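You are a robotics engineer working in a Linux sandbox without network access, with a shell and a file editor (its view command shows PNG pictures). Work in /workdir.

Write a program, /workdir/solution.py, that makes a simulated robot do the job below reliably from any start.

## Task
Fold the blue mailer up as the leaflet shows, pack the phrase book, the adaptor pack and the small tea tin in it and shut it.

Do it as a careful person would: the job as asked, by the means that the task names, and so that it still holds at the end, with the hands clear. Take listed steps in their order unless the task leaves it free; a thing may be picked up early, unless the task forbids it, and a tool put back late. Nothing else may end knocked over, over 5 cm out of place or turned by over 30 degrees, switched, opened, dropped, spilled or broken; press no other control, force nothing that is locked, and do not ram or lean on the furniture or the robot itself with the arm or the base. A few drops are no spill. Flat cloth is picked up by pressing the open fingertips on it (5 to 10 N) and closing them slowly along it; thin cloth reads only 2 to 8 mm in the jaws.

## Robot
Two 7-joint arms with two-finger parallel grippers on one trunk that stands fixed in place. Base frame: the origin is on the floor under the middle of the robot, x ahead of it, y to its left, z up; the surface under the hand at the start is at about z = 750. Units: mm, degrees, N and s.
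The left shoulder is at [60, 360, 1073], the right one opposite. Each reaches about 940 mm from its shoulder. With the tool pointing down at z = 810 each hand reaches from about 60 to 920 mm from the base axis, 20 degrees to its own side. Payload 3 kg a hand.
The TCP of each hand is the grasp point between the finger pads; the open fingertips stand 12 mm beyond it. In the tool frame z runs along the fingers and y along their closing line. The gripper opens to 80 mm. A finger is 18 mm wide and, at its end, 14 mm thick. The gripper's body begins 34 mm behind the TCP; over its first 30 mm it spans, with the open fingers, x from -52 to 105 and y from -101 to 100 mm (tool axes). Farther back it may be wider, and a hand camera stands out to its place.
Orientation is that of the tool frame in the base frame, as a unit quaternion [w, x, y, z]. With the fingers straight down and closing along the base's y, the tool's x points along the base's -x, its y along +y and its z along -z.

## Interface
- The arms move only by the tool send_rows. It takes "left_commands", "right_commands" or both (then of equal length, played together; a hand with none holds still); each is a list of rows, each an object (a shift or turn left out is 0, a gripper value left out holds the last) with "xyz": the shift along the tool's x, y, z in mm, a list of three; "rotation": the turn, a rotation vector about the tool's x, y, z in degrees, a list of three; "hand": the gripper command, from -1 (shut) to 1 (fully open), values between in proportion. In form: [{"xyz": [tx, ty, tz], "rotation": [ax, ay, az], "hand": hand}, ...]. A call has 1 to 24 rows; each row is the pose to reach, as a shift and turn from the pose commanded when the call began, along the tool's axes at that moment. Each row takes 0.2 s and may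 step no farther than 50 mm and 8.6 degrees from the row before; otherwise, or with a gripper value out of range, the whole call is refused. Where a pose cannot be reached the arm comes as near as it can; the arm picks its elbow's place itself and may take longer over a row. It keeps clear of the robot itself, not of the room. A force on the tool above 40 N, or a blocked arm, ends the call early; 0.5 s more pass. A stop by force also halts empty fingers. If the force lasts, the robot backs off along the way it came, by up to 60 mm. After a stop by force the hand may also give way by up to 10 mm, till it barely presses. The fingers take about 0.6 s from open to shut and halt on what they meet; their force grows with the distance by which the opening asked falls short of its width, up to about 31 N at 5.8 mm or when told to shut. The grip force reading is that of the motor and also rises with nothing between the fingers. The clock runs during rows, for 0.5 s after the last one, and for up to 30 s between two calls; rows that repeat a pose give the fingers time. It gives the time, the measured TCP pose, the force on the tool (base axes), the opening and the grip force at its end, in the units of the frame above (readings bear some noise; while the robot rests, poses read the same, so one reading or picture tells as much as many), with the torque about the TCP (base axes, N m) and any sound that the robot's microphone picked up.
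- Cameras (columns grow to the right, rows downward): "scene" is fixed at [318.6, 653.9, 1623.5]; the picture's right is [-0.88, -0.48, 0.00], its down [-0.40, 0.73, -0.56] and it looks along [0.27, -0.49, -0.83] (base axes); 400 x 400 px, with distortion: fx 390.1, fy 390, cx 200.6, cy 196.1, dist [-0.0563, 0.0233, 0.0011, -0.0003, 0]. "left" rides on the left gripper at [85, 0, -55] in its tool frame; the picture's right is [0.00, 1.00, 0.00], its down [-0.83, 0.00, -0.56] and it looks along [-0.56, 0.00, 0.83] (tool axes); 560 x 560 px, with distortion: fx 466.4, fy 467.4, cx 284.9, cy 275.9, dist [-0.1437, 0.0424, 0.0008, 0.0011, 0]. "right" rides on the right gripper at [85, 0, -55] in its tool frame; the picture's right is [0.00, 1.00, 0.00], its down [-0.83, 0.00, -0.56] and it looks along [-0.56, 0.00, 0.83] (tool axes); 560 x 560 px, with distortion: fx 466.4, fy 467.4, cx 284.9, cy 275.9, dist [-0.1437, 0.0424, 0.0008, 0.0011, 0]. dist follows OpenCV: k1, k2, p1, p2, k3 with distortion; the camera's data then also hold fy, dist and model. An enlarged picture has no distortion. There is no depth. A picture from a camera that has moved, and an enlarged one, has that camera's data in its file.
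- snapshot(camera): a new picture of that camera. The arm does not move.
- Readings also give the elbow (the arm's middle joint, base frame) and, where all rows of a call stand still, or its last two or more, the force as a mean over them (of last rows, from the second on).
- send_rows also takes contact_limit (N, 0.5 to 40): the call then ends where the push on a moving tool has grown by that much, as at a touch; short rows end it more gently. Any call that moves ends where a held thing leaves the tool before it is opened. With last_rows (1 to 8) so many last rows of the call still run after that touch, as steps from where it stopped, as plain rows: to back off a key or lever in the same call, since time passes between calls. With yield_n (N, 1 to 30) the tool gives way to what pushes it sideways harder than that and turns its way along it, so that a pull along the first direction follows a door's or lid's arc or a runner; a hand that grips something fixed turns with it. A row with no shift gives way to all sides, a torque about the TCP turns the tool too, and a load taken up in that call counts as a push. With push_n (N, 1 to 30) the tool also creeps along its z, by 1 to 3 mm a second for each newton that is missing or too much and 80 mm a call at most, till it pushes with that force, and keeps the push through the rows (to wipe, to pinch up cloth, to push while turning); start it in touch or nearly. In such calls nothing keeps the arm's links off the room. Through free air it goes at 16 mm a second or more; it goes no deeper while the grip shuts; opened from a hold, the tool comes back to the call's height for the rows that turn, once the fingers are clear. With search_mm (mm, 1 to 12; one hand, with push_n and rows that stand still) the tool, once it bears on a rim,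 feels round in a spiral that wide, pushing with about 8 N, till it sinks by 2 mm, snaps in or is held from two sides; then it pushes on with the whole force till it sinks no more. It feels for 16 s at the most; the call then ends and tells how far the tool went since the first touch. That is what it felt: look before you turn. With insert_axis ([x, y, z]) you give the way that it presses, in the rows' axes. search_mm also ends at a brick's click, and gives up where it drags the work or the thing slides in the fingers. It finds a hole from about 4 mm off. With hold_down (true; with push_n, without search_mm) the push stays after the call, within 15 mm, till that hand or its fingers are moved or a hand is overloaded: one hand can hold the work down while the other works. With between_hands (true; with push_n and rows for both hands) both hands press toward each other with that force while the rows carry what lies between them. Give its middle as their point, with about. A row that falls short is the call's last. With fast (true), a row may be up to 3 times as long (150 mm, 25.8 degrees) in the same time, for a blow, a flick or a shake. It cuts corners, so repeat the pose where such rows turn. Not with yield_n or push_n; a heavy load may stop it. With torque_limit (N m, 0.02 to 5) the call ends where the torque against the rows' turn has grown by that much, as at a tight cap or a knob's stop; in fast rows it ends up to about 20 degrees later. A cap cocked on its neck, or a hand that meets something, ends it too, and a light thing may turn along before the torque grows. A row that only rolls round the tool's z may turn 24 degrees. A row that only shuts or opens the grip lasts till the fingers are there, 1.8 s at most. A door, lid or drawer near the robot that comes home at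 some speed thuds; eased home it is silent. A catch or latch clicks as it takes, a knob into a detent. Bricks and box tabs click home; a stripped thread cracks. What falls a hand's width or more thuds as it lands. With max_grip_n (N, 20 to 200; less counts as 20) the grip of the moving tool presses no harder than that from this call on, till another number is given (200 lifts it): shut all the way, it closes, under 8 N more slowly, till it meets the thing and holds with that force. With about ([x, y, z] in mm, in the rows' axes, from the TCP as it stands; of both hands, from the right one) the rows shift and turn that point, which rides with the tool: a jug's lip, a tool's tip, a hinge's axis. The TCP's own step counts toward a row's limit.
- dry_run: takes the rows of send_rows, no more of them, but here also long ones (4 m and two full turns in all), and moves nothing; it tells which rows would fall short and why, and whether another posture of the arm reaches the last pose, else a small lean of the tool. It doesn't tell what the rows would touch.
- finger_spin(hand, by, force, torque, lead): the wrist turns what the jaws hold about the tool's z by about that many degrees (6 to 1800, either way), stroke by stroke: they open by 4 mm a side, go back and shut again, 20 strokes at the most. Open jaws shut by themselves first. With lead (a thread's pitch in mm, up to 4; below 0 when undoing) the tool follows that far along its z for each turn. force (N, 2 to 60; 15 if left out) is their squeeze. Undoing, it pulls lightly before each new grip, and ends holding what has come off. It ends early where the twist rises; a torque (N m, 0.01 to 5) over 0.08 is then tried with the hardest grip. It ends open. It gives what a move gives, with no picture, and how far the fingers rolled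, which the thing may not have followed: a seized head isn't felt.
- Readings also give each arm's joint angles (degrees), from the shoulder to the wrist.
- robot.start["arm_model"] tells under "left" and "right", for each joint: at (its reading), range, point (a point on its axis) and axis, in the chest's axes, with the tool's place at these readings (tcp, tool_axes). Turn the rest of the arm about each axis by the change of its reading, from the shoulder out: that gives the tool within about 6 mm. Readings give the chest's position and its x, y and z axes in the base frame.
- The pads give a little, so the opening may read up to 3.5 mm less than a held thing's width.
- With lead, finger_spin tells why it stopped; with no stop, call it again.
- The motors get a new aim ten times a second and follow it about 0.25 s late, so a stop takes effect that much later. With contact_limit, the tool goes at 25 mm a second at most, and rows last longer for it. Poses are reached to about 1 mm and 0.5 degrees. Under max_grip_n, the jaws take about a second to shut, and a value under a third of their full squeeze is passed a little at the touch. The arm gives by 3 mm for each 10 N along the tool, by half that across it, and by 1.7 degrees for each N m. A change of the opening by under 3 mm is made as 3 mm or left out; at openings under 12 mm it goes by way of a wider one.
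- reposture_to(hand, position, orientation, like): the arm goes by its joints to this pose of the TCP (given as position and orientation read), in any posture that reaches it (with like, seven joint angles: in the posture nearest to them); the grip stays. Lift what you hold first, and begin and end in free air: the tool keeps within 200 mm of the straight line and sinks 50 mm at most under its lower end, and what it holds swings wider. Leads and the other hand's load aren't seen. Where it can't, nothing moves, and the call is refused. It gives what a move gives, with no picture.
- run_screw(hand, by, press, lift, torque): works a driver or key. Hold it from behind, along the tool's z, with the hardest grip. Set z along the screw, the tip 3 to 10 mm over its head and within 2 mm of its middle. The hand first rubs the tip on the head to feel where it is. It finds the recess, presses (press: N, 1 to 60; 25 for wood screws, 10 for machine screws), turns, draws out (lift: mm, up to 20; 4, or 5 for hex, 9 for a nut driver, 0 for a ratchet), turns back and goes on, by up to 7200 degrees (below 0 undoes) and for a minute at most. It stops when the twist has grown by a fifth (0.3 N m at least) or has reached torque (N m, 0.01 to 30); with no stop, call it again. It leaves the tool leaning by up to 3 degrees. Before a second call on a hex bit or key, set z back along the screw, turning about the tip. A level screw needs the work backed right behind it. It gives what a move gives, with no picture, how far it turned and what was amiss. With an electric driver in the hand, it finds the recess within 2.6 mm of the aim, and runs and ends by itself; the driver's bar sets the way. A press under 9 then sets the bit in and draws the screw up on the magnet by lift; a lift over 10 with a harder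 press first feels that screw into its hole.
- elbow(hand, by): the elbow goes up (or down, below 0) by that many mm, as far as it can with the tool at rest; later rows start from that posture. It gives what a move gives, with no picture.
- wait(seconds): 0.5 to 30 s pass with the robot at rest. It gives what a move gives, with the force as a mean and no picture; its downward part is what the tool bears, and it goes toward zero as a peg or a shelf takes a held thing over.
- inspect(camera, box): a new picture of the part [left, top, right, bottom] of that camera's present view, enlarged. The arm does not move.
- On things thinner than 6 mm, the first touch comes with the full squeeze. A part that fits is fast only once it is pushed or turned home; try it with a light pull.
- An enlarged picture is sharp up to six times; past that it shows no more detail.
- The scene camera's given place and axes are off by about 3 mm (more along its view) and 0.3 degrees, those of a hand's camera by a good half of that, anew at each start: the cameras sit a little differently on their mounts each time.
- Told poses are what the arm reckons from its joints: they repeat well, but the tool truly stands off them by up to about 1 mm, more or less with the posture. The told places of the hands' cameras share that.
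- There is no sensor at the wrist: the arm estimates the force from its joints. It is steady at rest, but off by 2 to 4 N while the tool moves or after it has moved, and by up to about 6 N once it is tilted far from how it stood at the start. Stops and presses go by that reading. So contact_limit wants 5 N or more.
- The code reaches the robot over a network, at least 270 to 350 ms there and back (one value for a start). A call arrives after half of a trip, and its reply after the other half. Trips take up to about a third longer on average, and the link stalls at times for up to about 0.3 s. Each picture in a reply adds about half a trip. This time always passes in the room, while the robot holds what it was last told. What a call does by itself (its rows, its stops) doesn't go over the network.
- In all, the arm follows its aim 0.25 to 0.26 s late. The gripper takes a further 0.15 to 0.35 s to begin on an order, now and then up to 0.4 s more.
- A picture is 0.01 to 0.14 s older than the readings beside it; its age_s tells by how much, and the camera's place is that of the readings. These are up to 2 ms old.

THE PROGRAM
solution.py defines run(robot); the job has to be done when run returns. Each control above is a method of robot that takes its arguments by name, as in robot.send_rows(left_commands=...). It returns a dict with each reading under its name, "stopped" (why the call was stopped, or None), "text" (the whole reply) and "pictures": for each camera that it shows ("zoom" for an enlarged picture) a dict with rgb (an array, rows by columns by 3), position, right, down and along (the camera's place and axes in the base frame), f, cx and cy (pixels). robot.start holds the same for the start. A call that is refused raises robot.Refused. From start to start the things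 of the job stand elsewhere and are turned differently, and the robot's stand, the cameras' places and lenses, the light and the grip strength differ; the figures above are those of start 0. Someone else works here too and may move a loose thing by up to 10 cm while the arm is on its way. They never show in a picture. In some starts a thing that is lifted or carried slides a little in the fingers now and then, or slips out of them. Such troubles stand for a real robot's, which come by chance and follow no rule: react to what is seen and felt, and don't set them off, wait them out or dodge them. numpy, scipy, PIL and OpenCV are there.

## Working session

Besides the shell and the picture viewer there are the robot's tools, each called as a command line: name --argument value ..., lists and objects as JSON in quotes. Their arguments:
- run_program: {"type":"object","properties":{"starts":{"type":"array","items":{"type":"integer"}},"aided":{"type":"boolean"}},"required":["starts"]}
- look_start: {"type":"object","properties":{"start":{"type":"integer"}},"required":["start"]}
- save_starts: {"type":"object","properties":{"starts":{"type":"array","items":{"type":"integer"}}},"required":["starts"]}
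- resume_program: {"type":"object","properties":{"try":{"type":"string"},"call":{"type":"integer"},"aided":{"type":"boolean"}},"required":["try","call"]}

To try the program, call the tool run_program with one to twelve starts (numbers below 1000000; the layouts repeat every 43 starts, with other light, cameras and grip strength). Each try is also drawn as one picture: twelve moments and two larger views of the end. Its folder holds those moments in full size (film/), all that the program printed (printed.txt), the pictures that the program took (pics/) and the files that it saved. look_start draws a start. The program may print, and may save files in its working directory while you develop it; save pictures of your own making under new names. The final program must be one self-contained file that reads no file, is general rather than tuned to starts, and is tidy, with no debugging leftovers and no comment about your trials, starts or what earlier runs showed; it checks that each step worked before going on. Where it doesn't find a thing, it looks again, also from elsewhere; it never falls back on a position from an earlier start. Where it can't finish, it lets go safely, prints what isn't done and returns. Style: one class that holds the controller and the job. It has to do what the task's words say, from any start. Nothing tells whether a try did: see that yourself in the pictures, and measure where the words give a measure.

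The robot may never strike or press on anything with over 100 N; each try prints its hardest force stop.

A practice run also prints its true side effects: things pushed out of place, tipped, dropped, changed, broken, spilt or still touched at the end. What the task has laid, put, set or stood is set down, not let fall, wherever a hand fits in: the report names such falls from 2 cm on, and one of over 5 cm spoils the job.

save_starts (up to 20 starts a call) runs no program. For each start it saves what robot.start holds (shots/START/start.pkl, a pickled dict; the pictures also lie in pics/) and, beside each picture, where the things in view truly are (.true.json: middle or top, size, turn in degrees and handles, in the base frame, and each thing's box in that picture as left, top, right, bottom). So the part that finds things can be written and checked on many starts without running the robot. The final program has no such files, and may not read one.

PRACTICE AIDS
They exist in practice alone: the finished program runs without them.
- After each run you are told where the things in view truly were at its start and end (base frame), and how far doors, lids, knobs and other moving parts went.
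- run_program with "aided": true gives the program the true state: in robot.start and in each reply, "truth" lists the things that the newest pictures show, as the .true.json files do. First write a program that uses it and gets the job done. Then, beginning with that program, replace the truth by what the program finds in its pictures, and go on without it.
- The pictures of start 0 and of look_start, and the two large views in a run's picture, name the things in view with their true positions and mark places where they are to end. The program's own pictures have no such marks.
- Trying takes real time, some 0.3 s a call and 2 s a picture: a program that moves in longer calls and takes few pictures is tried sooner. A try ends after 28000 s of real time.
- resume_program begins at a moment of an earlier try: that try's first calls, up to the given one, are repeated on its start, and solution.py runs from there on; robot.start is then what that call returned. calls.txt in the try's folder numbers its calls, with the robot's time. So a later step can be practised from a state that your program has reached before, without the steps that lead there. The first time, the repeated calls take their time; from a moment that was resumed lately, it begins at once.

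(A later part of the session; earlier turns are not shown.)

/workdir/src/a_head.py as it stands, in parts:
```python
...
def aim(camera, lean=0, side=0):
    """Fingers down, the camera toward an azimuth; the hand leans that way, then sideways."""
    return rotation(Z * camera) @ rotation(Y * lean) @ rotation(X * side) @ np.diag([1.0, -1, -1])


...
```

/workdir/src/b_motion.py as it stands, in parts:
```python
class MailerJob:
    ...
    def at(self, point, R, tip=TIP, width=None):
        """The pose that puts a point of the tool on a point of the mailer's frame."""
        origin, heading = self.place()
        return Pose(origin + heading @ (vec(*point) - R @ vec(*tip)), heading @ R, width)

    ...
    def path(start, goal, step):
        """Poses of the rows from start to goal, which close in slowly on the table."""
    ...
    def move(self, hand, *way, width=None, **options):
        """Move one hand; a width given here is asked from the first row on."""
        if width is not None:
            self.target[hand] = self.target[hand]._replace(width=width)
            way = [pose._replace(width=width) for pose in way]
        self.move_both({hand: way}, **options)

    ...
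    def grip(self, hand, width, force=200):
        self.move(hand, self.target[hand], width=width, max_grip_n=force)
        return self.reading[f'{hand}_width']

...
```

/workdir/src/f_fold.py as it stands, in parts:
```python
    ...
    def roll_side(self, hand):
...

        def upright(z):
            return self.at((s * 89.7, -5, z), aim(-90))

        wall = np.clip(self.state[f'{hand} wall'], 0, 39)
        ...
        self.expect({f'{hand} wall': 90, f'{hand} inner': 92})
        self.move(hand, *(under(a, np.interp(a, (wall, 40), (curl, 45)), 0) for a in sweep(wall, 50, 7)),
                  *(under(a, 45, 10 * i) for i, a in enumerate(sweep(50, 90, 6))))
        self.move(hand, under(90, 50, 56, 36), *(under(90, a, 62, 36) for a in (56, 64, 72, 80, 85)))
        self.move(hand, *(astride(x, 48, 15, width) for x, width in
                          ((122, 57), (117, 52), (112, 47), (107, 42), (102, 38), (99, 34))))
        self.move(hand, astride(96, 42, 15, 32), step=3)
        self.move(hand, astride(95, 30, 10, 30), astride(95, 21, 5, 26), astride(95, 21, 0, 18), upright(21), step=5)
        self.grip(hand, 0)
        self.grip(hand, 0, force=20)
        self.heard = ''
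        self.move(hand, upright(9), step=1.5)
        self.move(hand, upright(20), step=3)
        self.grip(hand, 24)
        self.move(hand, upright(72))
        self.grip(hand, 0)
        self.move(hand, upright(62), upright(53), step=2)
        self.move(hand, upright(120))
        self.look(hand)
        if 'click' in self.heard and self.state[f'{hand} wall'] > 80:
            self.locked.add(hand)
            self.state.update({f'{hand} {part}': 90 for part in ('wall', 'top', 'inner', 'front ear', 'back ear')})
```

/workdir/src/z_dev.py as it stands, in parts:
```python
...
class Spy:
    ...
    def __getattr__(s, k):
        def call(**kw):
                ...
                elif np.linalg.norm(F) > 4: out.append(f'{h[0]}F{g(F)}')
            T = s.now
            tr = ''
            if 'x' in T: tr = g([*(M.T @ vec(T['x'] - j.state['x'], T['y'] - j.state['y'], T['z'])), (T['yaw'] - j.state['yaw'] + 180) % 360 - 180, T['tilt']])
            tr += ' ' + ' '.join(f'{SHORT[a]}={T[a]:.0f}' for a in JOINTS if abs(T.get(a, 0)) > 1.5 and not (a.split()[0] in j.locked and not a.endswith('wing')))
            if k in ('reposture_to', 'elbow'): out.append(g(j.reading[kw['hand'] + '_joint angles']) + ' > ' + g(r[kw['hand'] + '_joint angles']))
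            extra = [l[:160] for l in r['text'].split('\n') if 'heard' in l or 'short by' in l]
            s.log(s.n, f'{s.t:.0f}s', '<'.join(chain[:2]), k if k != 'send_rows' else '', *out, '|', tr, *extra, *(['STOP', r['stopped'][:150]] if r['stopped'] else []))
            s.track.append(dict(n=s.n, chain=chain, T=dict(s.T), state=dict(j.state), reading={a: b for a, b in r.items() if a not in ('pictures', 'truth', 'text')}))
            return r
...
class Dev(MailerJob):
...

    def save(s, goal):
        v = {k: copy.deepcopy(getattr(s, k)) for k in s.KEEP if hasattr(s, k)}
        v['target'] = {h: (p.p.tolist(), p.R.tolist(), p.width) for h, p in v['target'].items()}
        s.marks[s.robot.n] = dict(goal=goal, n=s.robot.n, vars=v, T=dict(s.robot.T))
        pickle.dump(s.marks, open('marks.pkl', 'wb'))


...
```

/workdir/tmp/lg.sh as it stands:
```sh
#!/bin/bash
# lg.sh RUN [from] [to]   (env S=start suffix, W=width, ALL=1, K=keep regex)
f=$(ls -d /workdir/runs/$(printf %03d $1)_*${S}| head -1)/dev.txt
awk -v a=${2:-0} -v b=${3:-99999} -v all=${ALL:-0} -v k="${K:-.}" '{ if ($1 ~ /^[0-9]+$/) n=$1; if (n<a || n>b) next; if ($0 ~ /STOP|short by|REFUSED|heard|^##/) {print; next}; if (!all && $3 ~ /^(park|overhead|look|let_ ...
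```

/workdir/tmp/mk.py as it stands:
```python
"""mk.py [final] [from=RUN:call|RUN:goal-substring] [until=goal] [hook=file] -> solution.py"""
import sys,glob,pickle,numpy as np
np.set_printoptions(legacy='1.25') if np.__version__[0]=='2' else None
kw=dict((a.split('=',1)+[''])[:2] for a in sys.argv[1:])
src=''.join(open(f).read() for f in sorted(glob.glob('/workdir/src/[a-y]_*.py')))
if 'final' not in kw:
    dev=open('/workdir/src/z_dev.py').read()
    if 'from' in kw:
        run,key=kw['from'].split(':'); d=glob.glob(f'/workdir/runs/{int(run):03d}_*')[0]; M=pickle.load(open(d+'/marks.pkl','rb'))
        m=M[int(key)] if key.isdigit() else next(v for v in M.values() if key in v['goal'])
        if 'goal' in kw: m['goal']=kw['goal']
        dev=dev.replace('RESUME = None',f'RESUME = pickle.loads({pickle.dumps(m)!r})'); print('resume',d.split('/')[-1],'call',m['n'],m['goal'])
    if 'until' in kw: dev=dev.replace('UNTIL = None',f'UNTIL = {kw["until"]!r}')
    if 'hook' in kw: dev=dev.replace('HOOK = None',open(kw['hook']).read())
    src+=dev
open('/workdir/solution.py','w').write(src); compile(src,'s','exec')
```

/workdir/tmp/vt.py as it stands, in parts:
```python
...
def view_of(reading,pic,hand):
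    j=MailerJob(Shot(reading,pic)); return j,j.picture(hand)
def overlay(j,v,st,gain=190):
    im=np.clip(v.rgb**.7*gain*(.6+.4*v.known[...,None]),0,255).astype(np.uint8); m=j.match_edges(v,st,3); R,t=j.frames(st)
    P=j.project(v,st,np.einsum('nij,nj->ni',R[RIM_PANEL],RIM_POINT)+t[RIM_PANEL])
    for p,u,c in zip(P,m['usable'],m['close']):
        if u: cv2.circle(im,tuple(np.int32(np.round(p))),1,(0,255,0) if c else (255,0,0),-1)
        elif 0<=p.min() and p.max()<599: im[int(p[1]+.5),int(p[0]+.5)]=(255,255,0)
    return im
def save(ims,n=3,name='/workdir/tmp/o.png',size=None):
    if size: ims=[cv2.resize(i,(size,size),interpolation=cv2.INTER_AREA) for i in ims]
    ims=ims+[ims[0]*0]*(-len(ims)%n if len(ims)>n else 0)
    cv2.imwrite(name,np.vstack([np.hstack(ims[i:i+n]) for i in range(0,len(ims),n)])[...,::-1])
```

```bash
cd /workdir; ls runs/055_start18 runs/065_start18; grep -E "under|o50|o90|p85| in |^in|over|down|close|pinch|click|seat|done" runs/055_start18/printed.txt | tail -14 | cut -c1-220; echo; cat runs/056_start18/printed.txt | cut -c1-220 | head -20; echo; tail -30 runs/065_start18/printed.txt | cut -c1-220; echo;  tail -22 runs/061_start18/printed.txt | cut -c1-220
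```

```text
runs/055_start18:
calls.txt
film
film.png
log.pkl
pics
printed.txt
solution.py

runs/065_start18:
box.pkl
box.png
calls.txt
film
film.png
log.pkl
pics
printed.txt
solution.py
pinch r e 1,1,-1 r -0,0,0 F 2,1,1 w2.7 g32 oF 1,-2,1 | 0,0,2 -89 0 bw=75 fw=85 lfe=84 l=-22
under l e 0,-1,-0 r 0,0,0 F -2,1,0 w0.0 g23 oF 3,1,10 | 0,0,3 -88 1 bw=89 fw=85 lfe=84 lwt=24 l=-22
o50 l e 0,-0,-0 r 0,0,0 F -0,0,1 w0.0 g23 oF 3,2,9 | 0,0,4 -88 2 bw=89 fw=85 lfe=84 liw=8 low=38 lwt=52 l=-22
o90 l e 0,-0,-0 r 0,0,0 F 1,-1,2 w44.9 g0 oF 3,1,9 | 0,0,4 -88 1 bw=89 fw=84 lfe=88 liw=8 low=81 lwt=51 l=-22
p85 l e 0,-0,0 r 0,0,0 F 2,-1,5 w44.9 g0 oF 3,1,11 | 0,0,3 -88 1 bw=90 fw=84 lfe=88 liw=10 low=80 lwt=86 l=-22
over l e -0,0,2 r 0,-0,0 F 3,-0,9 w34.3 g1 oF 1,1,11 | 0,0,1 -88 0 bw=90 fw=85 lfe=99 liw=36 low=88 lwt=78 l=-22
down l e 0,0,1 r -0,0,0 F 0,-1,4 w25.5 g2 oF 2,0,11 | 0,0,2 -88 0 bw=90 fw=86 lfe=90 liw=58 low=90 lwt=98 l=-22
close l e 2,1,2 r 0,-1,0 F 5,-0,8 w19.6 g27 oF 0,0,12 | -1,1,2 -89 0 bw=90 fw=86 lfe=89 liw=77 low=89 lwt=88 l=-22
click l e -1,1,3 r 0,0,0 F -2,-2,12 w9.4 g32 oF 1,1,10 | -1,1,1 -89 0 bw=90 fw=86 lfe=90 liw=108 low=90 lwt=72 l=-22

see l e 0,0,0 r 0,0,0 F 0,-1,3 w24.3 g0 oF 1,2,8 | 0,0,3 -88 1 bw=90 lbe=90 lfe=90 liw=104 low=90 lwt=76 l=-22
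z62 l e 0,-0,1 r -0,-0,-0 F -0,-1,6 w0.0 g23 oF 2,1,10 heard: click, click | 0,0,2 -88 0 bw=90 fw=88 lbe=90 lfe=90 liw=98 low=90 lwt=81
z60 l e -0,-0,2 r -0,-0,-0 F -0,-1,8 w0.0 g23 oF 2,1,11 | 0,0,1 -88 0 bw=90 fw=88 lbe=90 lfe=90 liw=98 low=90 lwt=81
z58 l e 0,-0,4 r -0,-0,-0 F 0,-2,12 w0.0 g23 oF 1,1,10 | 0,0,1 -88 0 bw=90 fw=88 lbe=90 lfe=90 liw=98 low=90 lwt=81
z56 l e 0,-0,6 r -0,-0,-0 F -1,-4,17 w0.0 g23 oF 1,1,10 | 0,0,1 -88 0 bw=90 fw=88 lbe=90 lfe=90 liw=98 low=90 lwt=81
z54 l e 0,-0,7 r -0,-0,-0 F -1,-6,22 w0.0 g24 oF 1,1,10 | 0,0,1 -88 0 bw=90 fw=88 lbe=90 lfe=90 liw=93 low=90 lwt=86
time_s: 287.7
left_position: [468.7, 282.7, 823.3]
left_orientation: [0.0, -0.016, 1.0, -0.003]
left_wrist_force: [-5.7, 0.8, 21.6]
left_moment: [0.06, -0.1, 0.21]
left_width: 0.0
left_grasp_force: 23.9
left_joint angles: [1.7, 9.6, 8.1, 152.9, -3.3, 17.5, 14.7]
left_elbow: [193.1, 344.1, 1370.9]
right_position: [532.2, 66.6, 780.4]
right_orientation: [-0.154, 0.691, -0.69, -0.151]
right_wrist_force: [1.5, -0.8, 9.7]
right_moment: [0.03, 0.0, -0.07]
right_width: 2.7

+1 see r e 0,0,0 r 0,0,0 F 3,-2,7 w9.2 g32 oF 0,1,12 | 0,0,1 -87 0 bw=89 fw=88 l=-16 rfe=90 riw=110 row=90 rwt=70
+2 g20 r e -0,0,0 r -0,0,0 F 3,-2,7 w9.4 g20 oF 0,1,12 | 0,0,1 -87 0 bw=89 fw=88 l=-16 rfe=90 riw=110 row=90 rwt=70
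+3 z17 r e 0,1,5 r -0,-0,0 F 9,-5,18 w9.4 g20 oF -0,1,11 | 0,0,1 -87 0 bw=89 fw=88 l=-16 rfe=90 riw=109 row=90 rwt=71
+4 z14 r e 0,1,7 r 0,-0,0 F 8,-4,23 w9.5 g20 oF -0,2,11 heard: click, click | 0,0,1 -87 0 bw=89 fw=88 l=-16 rfe=90 riw=100 row=90 rwt=80
+5 z11 r e 0,1,8 r 0,-0,0 F 9,-5,25 w9.5 g21 oF -0,2,11 | 0,0,1 -87 0 bw=89 fw=88 l=-16 rfe=90 riw=100 row=90 rwt=80
+6 z8 r e 0,2,8 r 0,-0,0 F 10,-4,25 w9.5 g20 oF -0,2,11 | -1,0,1 -87 0 bw=89 fw=88 l=-16 rfe=90 riw=100 row=90 rwt=80
+7 z5 r e 0,2,11 r 0,-0,0 F 12,-7,31 w9.4 g20 oF -1,2,11 | -1,0,1 -87 0 bw=89 fw=88 l=-16 rfe=90 riw=100 row=90 rwt=80
+8 back r e 0,1,-2 r 0,-0,0 F 3,2,3 w9.4 g20 oF -0,0,13 | 0,0,2 -87 0 bw=89 fw=88 l=-16 rfe=90 riw=100 row=90 rwt=80
+9 open r e -1,-0,-2 r 0,0,-0 F 2,1,2 w24.5 g0 oF -0,0,13 | 0,0,2 -87 0 bw=89 fw=88 l=-16 rfe=90 riw=99 row=90 rwt=81
+10 up r e -1,-1,-3 r 0,0,-0 F -0,2,-0 w24.5 g0 oF -1,0,12 | 0,0,2 -87 0 bw=89 fw=88 l=-16 rfe=90 riw=99 row=90 rwt=81
+12 z62 r e -1,-0,-0 r 0,0,-0 F 1,1,6 w0.9 g0 oF 0,0,12 | 0,0,1 -87 0 bw=89 fw=88 l=-16 rfe=90 riw=99 row=90 rwt=81
+13 z58 r e -2,-1,3 r 0,0,0 F 1,-1,13 w0.9 g0 oF -0,1,12 | 0,0,1 -87 0 bw=89 fw=88 l=-16 rfe=90 riw=97 row=90 rwt=83
+14 z54 r e -2,-1,7 r 0,0,0 F 3,-3,21 w0.9 g0 oF -0,1,11 | 0,0,1 -87 0 bw=89 fw=88 l=-16 rfe=90 riw=91 row=90 rwt=90
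+15 z50 r e -2,-0,11 r 0,0,0 F 6,-6,29 w0.9 g0 oF -0,2,11 | 0,0,1 -87 0 bw=89 fw=88 l=-16 rfe=90 riw=88 row=90 rwt=93
+16 done r e -1,-1,-3 r 0,0,-0 F 0,1,-1 w0.9 g0 oF -1,0,11 | 0,0,2 -87 0 bw=89 fw=88 l=-16 rfe=90 riw=88 row=90 rwt=92
+19 wait l e 0,-1,-4 r -0,0,-0 F 3,1,0 w25.8 g0 | -0,-1,1 -87 0 bw=89 fw=89 l=-16 rfe=90 riw=88 row=90 rwt=92
+22 end r e -2,-2,-2 r -0,-0,-0 F 1,0,2 w79.9 g0 | 0,0,1 -87 0 bw=89 fw=89 l=-16 rfe=90 riw=88 row=90 rwt=92

near r e 1,-1,-1 r -0,0,-0 F 1,1,-0 w59.8 g0 oF 1,-2,14 | 0,0,2 -87 0 bw=90 fw=88
by r e 0,-0,0 r -0,-0,-0 F 2,2,-0 w59.8 g0 oF 2,-2,15 | 0,0,2 -87 0 bw=90 fw=88
rbe r e 1,-0,1 r 0,0,0 F 1,0,-1 w21.8 g1 oF 3,-1,14 | -1,1,2 -87 0 bw=90 fw=89 l=-16 rbe=140
 r e 1,-0,0 r 0,0,0 F 1,0,-1 w21.8 g0 oF 2,-0,14 | -1,1,2 -87 0 bw=90 fw=89 l=-16 rbe=139
rel r e 0,-1,-0 r -0,-0,0 F 1,1,-0 w21.8 g0 oF 2,-1,14 | -1,1,2 -87 0 bw=90 fw=89 l=-16 rbe=81
by r e 0,-0,1 r -0,-0,0 F 1,1,-1 w0.0 g25 oF 2,-1,15 | 0,0,2 -87 1 bw=90 fw=89 l=-16 rbe=81
rfe r e 1,-0,1 r -0,-0,0 F 1,1,-0 w0.0 g25 oF 1,0,14 | -1,1,2 -86 1 bw=90 fw=89 l=-16 rbe=81 rfe=142
 r e 1,-0,1 r -0,-0,0 F 1,1,-0 w0.0 g25 oF 0,0,14 | -1,0,2 -87 1 bw=90 fw=89 l=-16 rbe=81 rfe=141
rel r e 0,-1,0 r 0,-0,-0 F 1,1,-0 w0.0 g25 oF -1,1,14 | 0,0,2 -87 1 bw=90 fw=89 rbe=81 rfe=83
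188,302,1368 36,11,-21,155,86,30,-153 162,-230,1355 56,16,-9,132,28,25,21
push r e 2,-1,0 r -0,-0,-0 F 4,1,-1 w0.0 g25 oF 0,0,14 | 0,0,2 -87 1 bw=90 fw=89 l=-16 rbe=81 rfe=83
p30 r e 3,-1,0 r -0,-0,-0 F 6,1,0 w0.0 g25 oF -1,1,13 | 0,0,2 -87 1 bw=90 fw=89 rbe=81 rfe=83 riw=13 row=9 rwt=13
p70 r e 1,-0,1 r -0,0,-0 F 4,2,2 w0.0 g25 oF -0,0,14 | -1,0,2 -87 0 bw=90 fw=88 rbe=81 rfe=83 riw=14 row=5 rwt=58
 r e 1,-0,1 r -0,0,-0 F 3,2,2 w0.0 g25 oF -0,0,14 | -1,0,2 -87 0 bw=90 fw=88 rbe=81 rfe=83 riw=13 row=5 rwt=59
off r e 1,-1,1 r -0,0,-0 F 0,1,-1 w0.0 g25 oF -0,0,15 | 0,0,2 -87 0 bw=90 fw=88 l=-16 rbe=81 rfe=83 rwt=29
under r e 1,-1,0 r -0,-0,0 F 2,2,-1 w0.0 g25 oF 0,0,14 | 0,0,2 -87 0 bw=90 fw=88 l=-16 rbe=81 rfe=83 rwt=29
o50 r e 1,-0,0 r -0,-0,-0 F 2,0,-1 w0.0 g25 oF 1,0,14 | 0,0,2 -87 0 bw=89 fw=88 rbe=84 rfe=83 riw=8 row=38 rwt=53
o90 r e 1,-1,1 r -0,-0,-0 F 1,2,1 w44.7 g0 oF -0,-0,14 | 0,0,2 -87 0 bw=89 fw=88 l=-16 rbe=88 rfe=88 riw=9 row=76 rwt=56
p85 r e 1,-0,4 r -0,-0,-0 F 3,-4,8 w44.7 g0 oF -1,1,13 | 0,0,1 -87 0 bw=89 fw=88 l=-16 rbe=88 rfe=88 riw=7 row=74 rwt=85
over r e -2,-0,19 r 0,-0,-0 F 4,-9,35 w33.2 g0 oF -1,2,12 | 0,0,1 -87 0 bw=89 fw=88 l=-16 rbe=89 rfe=89 riw=2 row=87 rwt=84
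STOP stopped in row 2 (right hand): the force on the tool passed its limit at 48 N (the readings are from
stop r e 0,0,0 r 0,0,0 F 2,-1,2 w34.2 g0 | -1,0,2 -87 0 bw=89 fw=88 l=-16 rbe=89 rfe=89 riw=3 row=86 rwt=78
```

```bash
cd /workdir; cat > tmp/show.py <<'E'
"""show.py RUN n1 n2 ... [truth=1] : overlays of saved pics -> tmp/o.png"""
import sys; sys.path.insert(0,'/workdir/tmp')
from vt import *
kw=dict(a.split('=') for a in sys.argv[1:] if '=' in a); a=[x for x in sys.argv[1:] if '=' not in x]
d=sorted(glob.glob(f'/workdir/runs/{int(a[0]):03d}_*{kw.get("S","")}'))[0]; ims=[]
for n in a[1:]:
    P=pickle.load(open(f'{d}/pic{int(n):03d}.pkl','rb')); j,v=view_of(P['reading'],P['pic'],P['hand'])
    st={**P['state'],**{k:x for k,x in P['truth'].items() if k in P['state']}} if kw.get('truth','1')=='1' else P['state']
    im=overlay(j,v,st) if kw.get('ov','1')=='1' else np.clip(v.rgb**.7*200,0,255).astype(np.uint8)
    if 'crop' in kw:
        x0,y0,w=map(int,kw['crop'].split(',')); im=cv2.resize(im[y0:y0+w,x0:x0+w],(600,600),interpolation=cv2.INTER_CUBIC)
    ims.append(im)
save(ims,int(kw.get('n',3)),size=int(kw['size']) if 'size' in kw else None)
E
python tmp/show.py 83 186 205 n=2
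```

```text
(no output)
```

View /workdir/tmp/o.png

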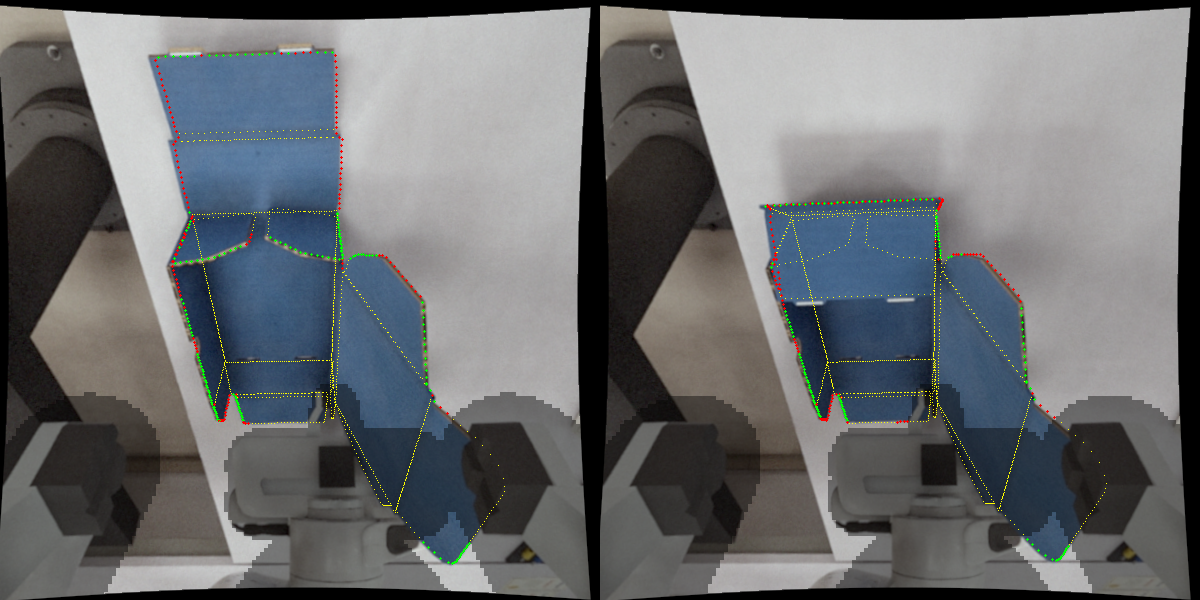

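```bash
cd /workdir; python - <<'E'
import re
p='src/f_fold.py'; s=open(p).read()
s=s.replace("""        def upright(z):
            return self.at((s * 89.7, -5, z), aim(-90))
""","""        def upright(z, tilt=0):
            return self.at((s * 89.7, -5, z), aim(-90, 0, -s * tilt))
""")
s=s.replace("""        self.grip(hand, 0)
        self.grip(hand, 0, force=20)
        self.heard = ''
""","""        self.heard = ''
        self.grip(hand, 0)
        for _ in range(5):
            if self.reading[f'{hand}_width'] < 11.5:
                break
            self.move(hand, *(upright(21, tilt) for tilt in (3, 6, 9, 9, 6, 3, 0, 0)))
        self.grip(hand, 0, force=20)
""")
open(p,'w').write(s)
p='src/z_dev.py'; s=open(p).read()
s=s.replace("s.track.append(dict(n=s.n, chain=chain,","s.track.append(dict(n=s.n, chain=chain, vars=j.kept(), goal=j.goal,")
s=s.replace("""    def save(s, goal):
        v = {k: copy.deepcopy(getattr(s, k)) for k in s.KEEP if hasattr(s, k)}
        v['target'] = {h: (p.p.tolist(), p.R.tolist(), p.width) for h, p in v['target'].items()}
        s.marks[s.robot.n] = dict(goal=goal, n=s.robot.n, vars=v, T=dict(s.robot.T))
""","""    goal = None

    def kept(s):
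        v = {k: copy.deepcopy(getattr(s, k)) for k in s.KEEP if hasattr(s, k)}
        v['target'] = {h: (p.p.tolist(), p.R.tolist(), p.width) for h, p in v['target'].items()}
        return v

    def save(s, goal):
        s.goal = goal
        s.marks[s.robot.n] = dict(goal=goal, n=s.robot.n, vars=s.kept(), T=dict(s.robot.T))
""")
open(p,'w').write(s)
p='tmp/mk.py'; s=open(p).read()
s=s.replace("""        m=M[int(key)] if key.isdigit() else""","""        if key.isdigit() and int(key) not in M:   # any call: the targets are those of the call after it
            tr=pickle.load(open(d+'/track.pkl','rb')); i=max(i for i,t in enumerate(tr) if t['n']<=int(key)); t=tr[min(i+1,len(tr)-1)]
            M[int(key)]=dict(goal=t['goal'],n=int(key),vars=t['vars'],T=tr[i]['T'])
        m=M[int(key)] if key.isdigit() else""")
open(p,'w').write(s)
E
python tmp/mk.py from=83:177 until="set the wings"
```

```text
resume 083_start27 call 177 lock the left side
```

resume_program --try "083_start27" --call 177 --aided true

```text
start 27: the program ran to its end; ended at 709 s after 141 calls; force stops 0; side effects: gift box front is still touched; picture: runs/084_start27/film.png
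truly, at the start (base frame, mm): blue mailer middle [538.0, -7.0, 751.0], turned -91.0 degrees; phrase book middle [520.0, -345.0, 762.0], turned 121.0 degrees; blue mailer inside top [542.0, -7.0, 753.0], turned -91.0 degrees; adaptor pack middle [604.0, -299.0, 763.0], turned 114.0 degrees; small tea tin middle [676.0, -260.0, 762.0], turned 118.0 degrees; gift tray middle [589.0, -308.0, 754.0], turned 118.0 degrees; blue mailer right inner wall middle [533.0, -194.0, 751.0], turned to 0.0 degrees (shut 90.0, open 0.0); blue mailer left outer wall middle [541.0, 115.0, 751.0], turned to -0.0 degrees (shut 90.0, open 0.0); blue mailer right wall top middle [534.0, -162.0, 751.0], turned to 0.0 degrees (shut 90.0, open 0.0); blue mailer left back ear middle [625.0, 105.0, 751.0], turned to 0.0 degrees (shut 90.0, open 0.0); blue mailer left wall top middle [541.0, 147.0, 751.0], turned to 0.0 degrees (shut 90.0, open 0.0); blue mailer left inner wall middle [542.0, 179.0, 751.0], turned to 0.0 degrees (shut 90.0, open 0.0); blue mailer right front ear middle [451.0, -120.0, 751.0], turned to -0.0 degrees (shut 90.0, open 0.0); blue mailer left front ear middle [456.0, 110.0, 751.0], turned to -0.0 degrees (shut 90.0, open 0.0); blue mailer right outer wall middle [535.0, -130.0, 751.0], turned to -0.0 degrees (shut 90.0, open 0.0); blue mailer back wall middle [623.0, -10.0, 751.0], turned to -0.0 degrees (shut 90.0, open 0.0)
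truly, at the end (base frame, mm): blue mailer middle [463.0, 204.0, 752.0], turned -83.0 degrees; phrase book middle [520.0, -345.0, 762.0], turned 121.0 degrees; blue mailer inside top [467.0, 205.0, 753.0], turned -83.0 degrees; adaptor pack middle [604.0, -299.0, 763.0], turned 114.0 degrees; small tea tin middle [676.0, -260.0, 762.0], turned 118.0 degrees; blue mailer front wall middle [407.0, 197.0, 780.0], turned to 89.7 degrees (shut 90.0, open 0.0); blue mailer right inner wall middle [474.0, 119.0, 781.0], turned to 91.7 degrees (shut 90.0, open 0.0); blue mailer right wall top middle [474.0, 115.0, 810.0], turned to 87.6 degrees (shut 90.0, open 0.0); blue mailer right outer wall middle [475.0, 112.0, 781.0], turned to 89.5 degrees (shut 90.0, open 0.0); blue mailer back wall middle [519.0, 211.0, 781.0], turned to 90.6 degrees (shut 90.0, open 0.0); blue mailer left inner wall middle [453.0, 290.0, 781.0], turned to 91.8 degrees (shut 90.0, open 0.0); blue mailer left wall top middle [452.0, 294.0, 810.0], turned to 87.5 degrees (shut 90.0, open 0.0); blue mailer left outer wall middle [452.0, 297.0, 781.0], turned to 89.5 degrees (shut 90.0, open 0.0); blue mailer right lid wing middle [539.0, 122.0, 868.0], turned to 64.0 degrees (shut 90.0, open 0.0); blue mailer lid middle [544.0, 214.0, 858.0], turned to -28.9 degrees (shut 90.0, open 0.0); blue mailer left back ear middle [483.0, 298.0, 779.0], turned to 89.5 degrees (shut 90.0, open 0.0)
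truly, parts that move: blue mailer right inner wall turns from 90 (shut) to 0 (open) degrees: 0 at the start, 0 to 104.5 on the way, 91.7 at the end; blue mailer left outer wall turns from 90 (shut) to 0 (open) degrees: -0 at the start, -0.2 to 90.4 on the way, 89.5 at the end; blue mailer right wall top turns from 90 (shut) to 0 (open) degrees: 0 at the start, 0 to 98.6 on the way, 87.6 at the end; blue mailer left back ear turns from 90 (shut) to 0 (open) degrees: 0 at the start, -7.1 to 137.6 on the way, 89.5 at the end; blue mailer left wall top turns from 90 (shut) to 0 (open) degrees: 0 at the start, 0 to 96.8 on the way, 87.5 at the end; blue mailer left inner wall turns from 90 (shut) to 0 (open) degrees: 0 at the start, -1.4 to 110.3 on the way, 91.8 at the end; blue mailer right front ear turns from 90 (shut) to 0 (open) degrees: -0 at the start, -0.8 to 143.7 on the way, 89.5 at the end; blue mailer left front ear turns from 90 (shut) to 0 (open) degrees: -0 at the start, -0.8 to 139.8 on the way, 89.5 at the end
calls 318 time 708.6
```

```bash
cd /workdir; W=170 tmp/lg.sh 84 192 | grep -v -E "lift_edge|clamp:" | sed 's/ lfe=[0-9]* lbe=[0-9]*//; s/<clamp_against:[0-9]*//'
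```

```text
192 434s roll_side:955 L3 e-1,1,5 F0,-2,15 w34.6 g8 rF-2,-1,11 | 0,1,0,1,0 low=87 lwt=81 liw=24 rbe=2 rlw=-8
193 437s roll_side:956 L8 e3,1,4 F6,0,9 w21.2 g13 rF-1,-2,11 | -1,1,0,1,0 fw=86 low=89 lwt=97 liw=64 rlw=-8
194 438s grip:273<roll_side:958 L1 e3,1,4 F5,0,8 w19.8 g25 rF-2,-1,10 | -1,1,0,1,0 fw=86 low=89 lwt=93 liw=69 rlw=-8
195 441s roll_side:962 L8 e1,1,4 F0,1,10 w15.2 g28 rF-2,0,9 | -1,1,0,1,0 fw=86 low=90 lwt=75 liw=94 rlw=-8
196 443s roll_side:962 L8 e-1,1,4 F-5,0,10 w9.6 g22 rF-1,0,9 | -1,1,0,1,0 fw=86 low=90 lwt=68 liw=110 rbe=2 rlw=-8
197 445s grip:273<roll_side:963 L1 e-1,1,4 F-4,-3,13 w9.2 g18 rF0,0,9 | 0,1,0,1,0 fw=86 low=90 lwt=70 liw=110 rbe=2 rlw=-8
198 447s roll_side:964 L8 e-1,1,9 F-5,-2,23 w9.6 g18 rF-1,-1,10 | 0,1,0,1,0 fw=88 low=90 lwt=81 liw=100 rbe=2 rlw=-8 heard: click, click
199 449s roll_side:965 L4 e0,0,0 F-1,1,-1 w9.4 g18 rF0,-1,9 | -1,0,2,1,1 fw=88 low=90 lwt=81 liw=100 rbe=2 rlw=-8
200 450s grip:273<roll_side:966 L1 e-1,0,0 F-1,0,0 w24.4 g0 rF0,-2,9 | -1,0,2,1,1 fw=88 low=90 lwt=81 liw=99 rbe=2 rlw=-8
201 452s roll_side:967 L2 e0,-1,0 F-1,-1,-1 w24.4 g0 rF0,-1,8 | 0,-1,2,2,1 low=90 lwt=81 liw=99 rbe=3 rlw=-8
202 453s grip:273<roll_side:968 L1 e0,-1,0 F-1,-1,0 w0.0 g20 rF0,-1,9 | 0,-1,2,2,1 low=90 lwt=81 liw=99 rbe=3 rlw=-8
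203 456s roll_side:969 L10 e0,0,8 F-2,-5,21 w0.0 g20 rF-1,1,8 | 0,-1,0,2,0 low=90 lwt=88 liw=92 rbe=3 rlw=-8
204 458s roll_side:970 L2 e0,-1,0 F-1,-1,0 w0.0 g21 rF0,-1,8 | 0,-1,2,2,1 low=90 lwt=88 liw=92 rbe=3 rlw=-8
 FIT 207 l share 0.66 -1.1,-0.9,-0.0 bw=87/90 l=-17/-23 tf=-18/-15 lfe=83/90 lbe=82/90 low=90/90 liw=99/92 rbe=0/4 rlw=0/-7
 FIT 207 l share 0.67 -1.1,-0.8,-0.0 bw=87/90 l=-17/-23 tf=-18/-15 lfe=83/90 lbe=82/90 low=90/90 liw=99/92 rbe=0/4 rlw=0/-7
 FIT 207 l share 0.70 -1.0,-0.9,-0.0 bw=87/90 l=-18/-23 tf=-18/-15 lfe=83/90 lbe=82/90 low=90/90 liw=92/92 rbe=0/4 rlw=0/-7
 FIT 207 l share 0.66 -1.1,-0.9,-0.0 bw=87/90 l=-17/-23 tf=-18/-15 lfe=84/90 lbe=83/90 low=90/90 liw=99/92 rbe=0/4 rlw=0/-7
## fold the right back ear after call 207 20,-17,-28,146,2,51,-99 30,40,15,112,42,15,-90
209 467s grip:273<let_go:602 R1 e-1,0,0 F0,-1,-1 w24.8 g0 | 2,5,1,2,0 fw=88 bw=90 l=-18 tf=-15
 FIT 214 lr share 0.77 -0.5,-1.4,0.5 lfe=84/90 lbe=85/90
219 481s grip:273<pinch:278 L1 e0,-1,0 F-1,-1,0 w2.8 g29 | 1,-1,1,0,0 fw=88 bw=90 l=-17
 FIT 222 r share 0.89 -0.9,-0.7,0.3 lfe=84/90 lbe=85/90 low=87/90
223 486s fold_ear:895 lF0,-4,15 R7 e1,1,0 F0,-1,0 w59.8 g0 | 1,2,1,0,0 fw=88
224 488s fold_ear:898 lF0,-3,14 R4 e0,1,0 F1,0,-1 w59.8 g0 | 1,2,1,0,0 fw=88
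225 494s fold_ear:900 lF-1,-2,14 R24 e0,0,0 F2,-1,-1 w22.4 g1 | 0,2,1,1,1 fw=89 bw=90 rbe=130
226 495s fold_ear:900 lF-1,-2,14 R1 e1,0,1 F2,0,0 w22.4 g0 | 0,2,1,1,1 fw=89 bw=90 rbe=139
228 505s fold_ear:902 lF-2,-1,14 R11 e1,0,0 F-2,0,-1 w22.4 g0 | 0,2,1,1,1 fw=89 bw=90 rbe=82
 FIT 230 r share 0.90 -0.3,-1.3,-0.4 lfe=84/90 lbe=85/90 low=87/90 rbe=81/82
## fold the right front ear after call 230 55,12,-40,157,91,32,-154 72,5,-32,125,15,45,-60
231 511s fold_ear:897 lF-1,-2,15 R12 e-1,0,1 F0,0,0 w0.0 g22 | 0,1,1,-1,1 fw=89 rbe=82
232 513s fold_ear:898 lF-1,-1,14 R4 e0,0,0 F-1,0,0 w0.0 g22 | 0,1,1,-1,1 fw=89 rbe=82
233 517s fold_ear:900 lF-1,0,13 R16 e0,0,-1 F0,1,0 w0.0 g22 | 0,2,1,0,1 fw=89 bw=90 rfe=144 rbe=82
235 526s fold_ear:902 lF-3,0,14 R9 e0,0,-1 F-1,0,-1 w0.0 g23 | 0,2,1,0,1 fw=89 bw=90 rfe=84 rbe=82
 FIT 237 r share 0.84 -0.7,-1.8,-0.2 l=-14/-17 lfe=84/90 lbe=85/90 low=86/90 liw=89/92 rfe=83/84
## lift the right side after call 237 55,12,-40,157,91,32,-154 72,6,-33,125,16,45,-61
246 550s lift_side:916 lF-3,0,13 R6 e1,0,0 F0,0,-1 w0.0 g22 | 1,2,1,0,0 fw=88 bw=90 l=-17 rwt=29 riw=3
 FIT 248 r share 0.87 -1.1,-1.8,-0.3 lfe=84/90 lbe=85/90 low=87/90 liw=89/92 row=0/6 rwt=11/29 riw=24/3
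## lock the right side after call 248 55,12,-40,157,91,32,-154 71,6,-31,124,15,46,-60
249 558s roll_side:946 lF-2,0,13 R13 e0,1,0 F0,-1,-1 w0.0 g23 | 1,2,1,0,0 fw=88 bw=90 rfe=84 rwt=29 riw=3
250 559s roll_side:947 lF-1,0,14 R4 e0,0,0 F0,0,-2 w0.0 g23 | 1,2,1,0,0 fw=88 rfe=84 rbe=82 rwt=29 riw=3
251 563s roll_side:950 lF-2,0,13 R13 e0,1,0 F2,-1,1 w49.6 g0 | 1,2,1,0,0 fw=88 rfe=88 rbe=88 row=77 rwt=54 riw=10
252 565s roll_side:952 lF-2,0,13 R6 e0,0,0 F-1,1,1 w61.6 g0 | 1,2,1,0,0 fw=88 rfe=88 rbe=88 row=71 rwt=88 riw=13
253 567s roll_side:953 lF-2,0,13 R6 e0,1,1 F1,-1,3 w34.6 g2 | 1,2,1,0,0 fw=88 rfe=89 rbe=89 row=85 rwt=92 riw=10
254 569s roll_side:955 lF-2,0,12 R3 e0,0,1 F2,0,5 w31.8 g1 | 1,2,0,0,0 fw=88 rfe=90 rbe=90 row=90 rwt=99 riw=12
255 572s roll_side:956 lF-3,0,12 R8 e-5,1,6 F-7,2,10 w21.0 g12 | 0,2,0,0,0 fw=88 rfe=90 rbe=90 row=89 rwt=98 riw=61
256 573s grip:273<roll_side:958 lF-2,0,12 R1 e-3,1,6 F-7,1,10 w20.0 g27 | 1,2,0,0,0 fw=88 rfe=89 rbe=89 row=89 rwt=96 riw=64
257 576s roll_side:962 lF-2,0,12 R8 e-2,1,6 F-1,1,11 w15.8 g29 | 1,2,0,0,0 fw=88 rfe=90 rbe=90 row=90 rwt=77 riw=90
258 578s roll_side:962 lF-3,0,12 R8 e-1,1,6 F2,0,12 w12.0 g18 | 1,2,0,0,0 fw=88 rfe=90 rbe=90 row=90 rwt=70 riw=104
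259 581s roll_side:962 lF-2,1,12 R8 e1,1,4 F5,-1,11 w9.6 g23 | 1,2,0,0,0 fw=88 rfe=90 rbe=90 row=90 rwt=80 riw=100 heard: click, click
260 582s grip:273<roll_side:963 lF-3,1,11 R1 e1,1,4 F4,-1,12 w9.6 g17 | 1,2,0,0,0 fw=88 rfe=90 rbe=90 row=90 rwt=80 riw=100
261 585s roll_side:964 lF-3,1,11 R8 e1,2,10 F8,-3,23 w9.6 g18 | 1,2,0,0,0 fw=88 rfe=90 rbe=90 row=90 rwt=81 riw=100
262 587s roll_side:965 lF-3,1,12 R4 e1,2,-1 F3,3,1 w9.4 g18 | 1,2,1,0,0 fw=88 rfe=90 rbe=90 row=90 rwt=81 riw=100
263 588s grip:273<roll_side:966 lF-3,0,12 R1 e0,0,-1 F0,0,0 w24.4 g0 | 1,2,1,-1,0 fw=88 rfe=90 rbe=90 row=90 rwt=81 riw=98
264 589s roll_side:967 lF-3,0,12 R2 e0,0,0 F0,1,0 w24.4 g0 | 1,2,1,-1,0 fw=88 rfe=90 rbe=90 row=90 rwt=81 riw=98
265 591s grip:273<roll_side:968 lF-3,0,12 R1 e0,0,0 F-1,1,0 w0.0 g21 | 1,2,1,-1,0 fw=89 rfe=90 rbe=90 row=90 rwt=81 riw=98
266 594s roll_side:969 lF-3,2,11 R10 e-1,1,8 F2,-2,18 w0.0 g20 | 1,2,0,0,0 fw=88 rfe=90 rbe=90 row=90 rwt=88 riw=92
267 595s roll_side:970 lF-3,0,13 R2 e0,0,0 F-1,0,-2 w0.0 g20 | 1,2,1,-1,0 fw=88 rfe=90 row=90 rwt=88 riw=92
 FIT 269 r share 0.76 -0.6,-2.7,-0.4 l=-13/-17 lfe=84/90 lbe=85/90 low=87/90 lwt=85/88 liw=89/92 rfe=83/90 rbe=82/90 row=90/90 riw=101/92
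## fold the right wing after call 269 55,12,-40,157,91,32,-155 75,6,-36,124,16,46,-61
270 601s roll_wing:992 lF-3,0,13 R4 e0,0,0 F1,-1,0 w40.0 g0 | 0,2,1,0,1 fw=89 bw=89 tf=-15
271 602s roll_wing:993 lF-2,0,12 R5 e0,1,1 F1,-1,0 w40.0 g0 | 0,2,1,0,1 fw=89 l=-17 tf=-15
272 604s grip:273<pinch:278 lF-2,0,12 R1 e1,1,1 F0,0,0 w2.8 g29 | 0,2,1,0,1 fw=89 l=-15 tf=-15
273 610s roll_wing:996 lF-3,0,14 R20 e1,1,0 F4,2,2 w2.8 g29 | 2,3,1,-1,1 fw=89 l=-16 tf=-17 rlw=112
275 617s roll_wing:998 lF-2,-1,13 R6 e0,1,1 F0,0,-1 w2.8 g29 | 1,3,1,0,1 fw=89 l=-16 tf=-16 rlw=70
276 618s grip:273<roll_wing:999 lF-3,0,12 R1 e0,1,1 F-1,-1,0 w19.8 g0 | 1,3,1,0,1 fw=89 l=-16 tf=-16 rlw=64
277 620s roll_wing:1000 lF-3,0,13 R3 e1,0,0 F-1,0,-1 w19.8 g0 | 1,3,1,0,1 fw=89 bw=90 l=-16 tf=-16 rlw=64
 FIT 279 r share 0.67 -0.0,-2.6,-0.3 l=-13/-16 lfe=84/90 lbe=85/90 low=87/90 lwt=84/88 liw=89/92 rfe=85/90 rbe=85/90 rlw=65/64
 FIT 279 r share 0.69 0.1,-2.5,-0.3 l=-13/-16 lfe=84/90 lbe=85/90 low=87/90 lwt=84/88 liw=89/92 rfe=84/90 rbe=85/90 rlw=65/64
## fold the left wing after call 279 55,12,-40,157,91,32,-155 69,7,-31,118,15,50,-61
281 627s grip:273<let_go:602 L1 e1,0,0 F-1,1,0 w24.8 g0 | 1,1,0,0,0 fw=89 bw=90 l=-16
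 FIT 286 lr share 0.64 -0.4,-1.6,-0.2 lfe=83/90 lbe=83/90 low=86/90 lwt=81/88 liw=88/92 rfe=84/90 rbe=84/90
 FIT 286 lr share 0.66 -0.2,-1.6,-0.1 lfe=82/90 lbe=82/90 low=85/90 lwt=77/88 liw=88/92 rfe=84/90 rbe=84/90
291 643s grip:273<pinch:278 R1 e0,0,0 F-1,0,0 w2.8 g29 | 0,0,1,0,0 fw=89 bw=90 rlw=64
 FIT 294 l share 0.75 -2.8,-0.3,0.6 lfe=84/90 lbe=84/90 lwt=77/88 liw=88/92 rfe=84/90 rbe=84/90
295 648s roll_wing:992 L3 e0,0,0 F-1,0,0 w39.8 g0 rF0,-1,8 | 3,1,1,-1,0 fw=90 bw=90 rlw=64
296 649s roll_wing:993 L5 e0,-1,0 F-1,1,1 w39.8 g0 rF0,0,7 | 2,1,1,-1,0 fw=90 bw=90 l=-16 tf=-16
297 651s grip:273<pinch:278 L1 e0,0,0 F-1,1,0 w2.8 g29 rF1,-1,10 | 2,1,1,-1,0 fw=90 bw=90 l=-16 tf=-16
298 656s roll_wing:996 L20 e1,-1,0 F0,-3,3 w2.8 g29 rF-4,2,6 | 1,2,0,0,0 fw=89 bw=89 l=-15 tf=-16 llw=112
300 663s roll_wing:998 L6 e1,0,0 F1,0,3 w2.8 g29 rF-2,1,6 | 1,2,0,-1,0 fw=89 bw=90 l=-15 tf=-16 llw=70
301 664s grip:273<roll_wing:999 L1 e1,0,0 F1,0,1 w19.8 g0 rF-2,0,7 | 2,1,1,-1,0 fw=89 bw=90 l=-15 tf=-16 llw=64
302 666s roll_wing:1000 L3 e-1,0,0 F-1,-1,0 w19.8 g0 rF0,0,7 | 2,1,1,-1,0 fw=89 bw=90 llw=64 rlw=64
 FIT 305 l share 0.66 -3.1,-1.6,0.3 l=-13/-15 tf=-13/-16 lfe=85/90 lbe=84/90 lwt=77/88 liw=88/92 llw=65/64 rfe=84/90 rbe=84/90 rlw=67/64
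 FIT 305 l share 0.65 -3.0,-1.9,0.2 l=-13/-15 tf=-13/-16 lfe=85/90 lbe=84/90 lwt=77/88 liw=88/92 llw=66/64 rfe=84/90 rbe=84/90 rlw=69/64
## fold the tuck after call 305 25,-16,-33,139,2,55,-98 68,36,-12,115,45,22,-79
306 674s roll_tuck:1020 L4 e0,0,0 F-1,1,0 w49.8 g0 rF-2,-1,7 | 3,2,1,0,0 fw=90 bw=90 tf=-16 rlw=64
307 676s roll_tuck:1021 L5 e0,1,0 F-1,0,1 w49.8 g0 rF0,-1,6 | 3,2,1,0,0 fw=90 bw=90 l=-15 tf=-16 llw=64
308 677s grip:273<pinch:278 L1 e0,0,0 F-1,0,1 w2.4 g28 rF1,-2,9 | 3,2,1,0,0 fw=90 bw=90 l=-14 tf=-14 llw=64
309 684s roll_tuck:1025 L24 e-1,1,1 F1,1,4 w2.4 g29 rF0,-1,6 | 3,2,0,0,0 fw=89 bw=88 l=-65 tf=123 llw=64
311 693s roll_tuck:1027 L11 e-1,1,0 F-4,1,2 w2.4 g29 rF1,-1,5 | 3,2,1,0,0 fw=90 bw=91 l=-17 tf=74 llw=64
313 698s grip:273<roll_tuck:1029 L1 e-1,1,0 F-1,0,1 w20.4 g0 rF0,-2,6 | 3,2,1,0,0 fw=90 bw=91 l=-24 tf=73 llw=64
314 699s roll_tuck:1030 L4 e-1,1,-1 F-1,0,-1 w20.4 g0 rF-1,-1,6 | 3,1,1,0,0 fw=90 bw=91
 FIT 318 l share 0.66 -2.8,-1.3,0.0 l=-27/-24 tf=72/73 lfe=85/90 lbe=84/90 lwt=77/88 liw=88/92 rfe=84/90 rbe=84/90
 FIT 318 l share 0.65 -2.8,-1.4,0.0 l=-27/-24 tf=72/73 lfe=85/90 lbe=84/90 lwt=77/88 liw=88/92 rfe=84/90 rbe=84/90
 FIT 318 l share 0.64 -2.8,-1.3,0.0 l=-27/-24 tf=72/73 lfe=85/90 lbe=84/90 lwt=77/88 liw=88/92 rfe=84/90 rbe=84/90 row=87/90 rlw=61/64
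```

```bash
cd /workdir; ls runs/084_start27/*.pkl | tr '\n' ' '; python tmp/show.py 84 285 286 317 n=3 crop=130,150,340
```

```text
runs/084_start27/marks.pkl runs/084_start27/pic186.pkl runs/084_start27/pic207.pkl runs/084_start27/pic213.pkl runs/084_start27/pic214.pkl runs/084_start27/pic222.pkl runs/084_start27/pic230.pkl runs/084_start27/pic237.pkl runs/084_start27/pic248.pkl runs/084_start27/pic269.pkl runs/084_start27/pic279.pkl runs/084_start27/pic285.pkl runs/084_start27/pic286.pkl runs/084_start27/pic294.pkl runs/084_start27/pic305.pkl runs/084_start27/pic318.pkl runs/084_start27/track.pkl Traceback (most recent call last):
  File "/workdir/tmp/show.py", line 7, in <module>
    P=pickle.load(open(f'{d}/pic{int(n):03d}.pkl','rb')); j,v=view_of(P['reading'],P['pic'],P['hand'])
                  ~~~~^^^^^^^^^^^^^^^^^^^^^^^^^^^^^^^^^
FileNotFoundError: [Errno 2] No such file or directory: '/workdir/runs/084_start27/pic317.pkl'
```

View /workdir/tmp/o.png

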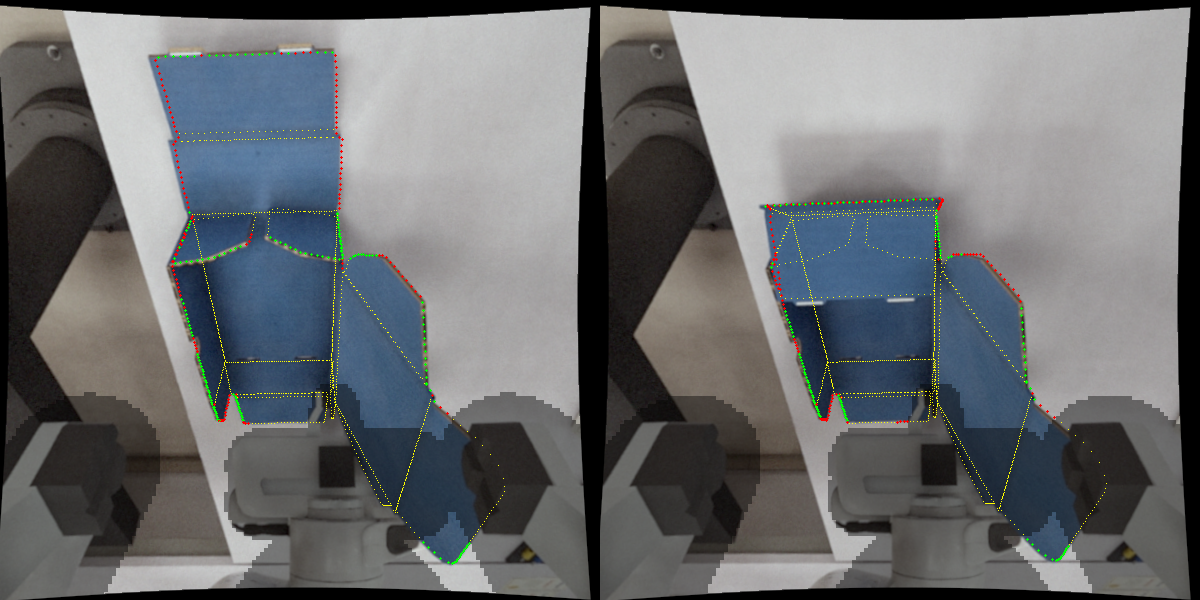

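```bash
cd /workdir; python tmp/show.py 84 285 286 318 n=3 crop=150,150,320
```

```text
(no output)
```

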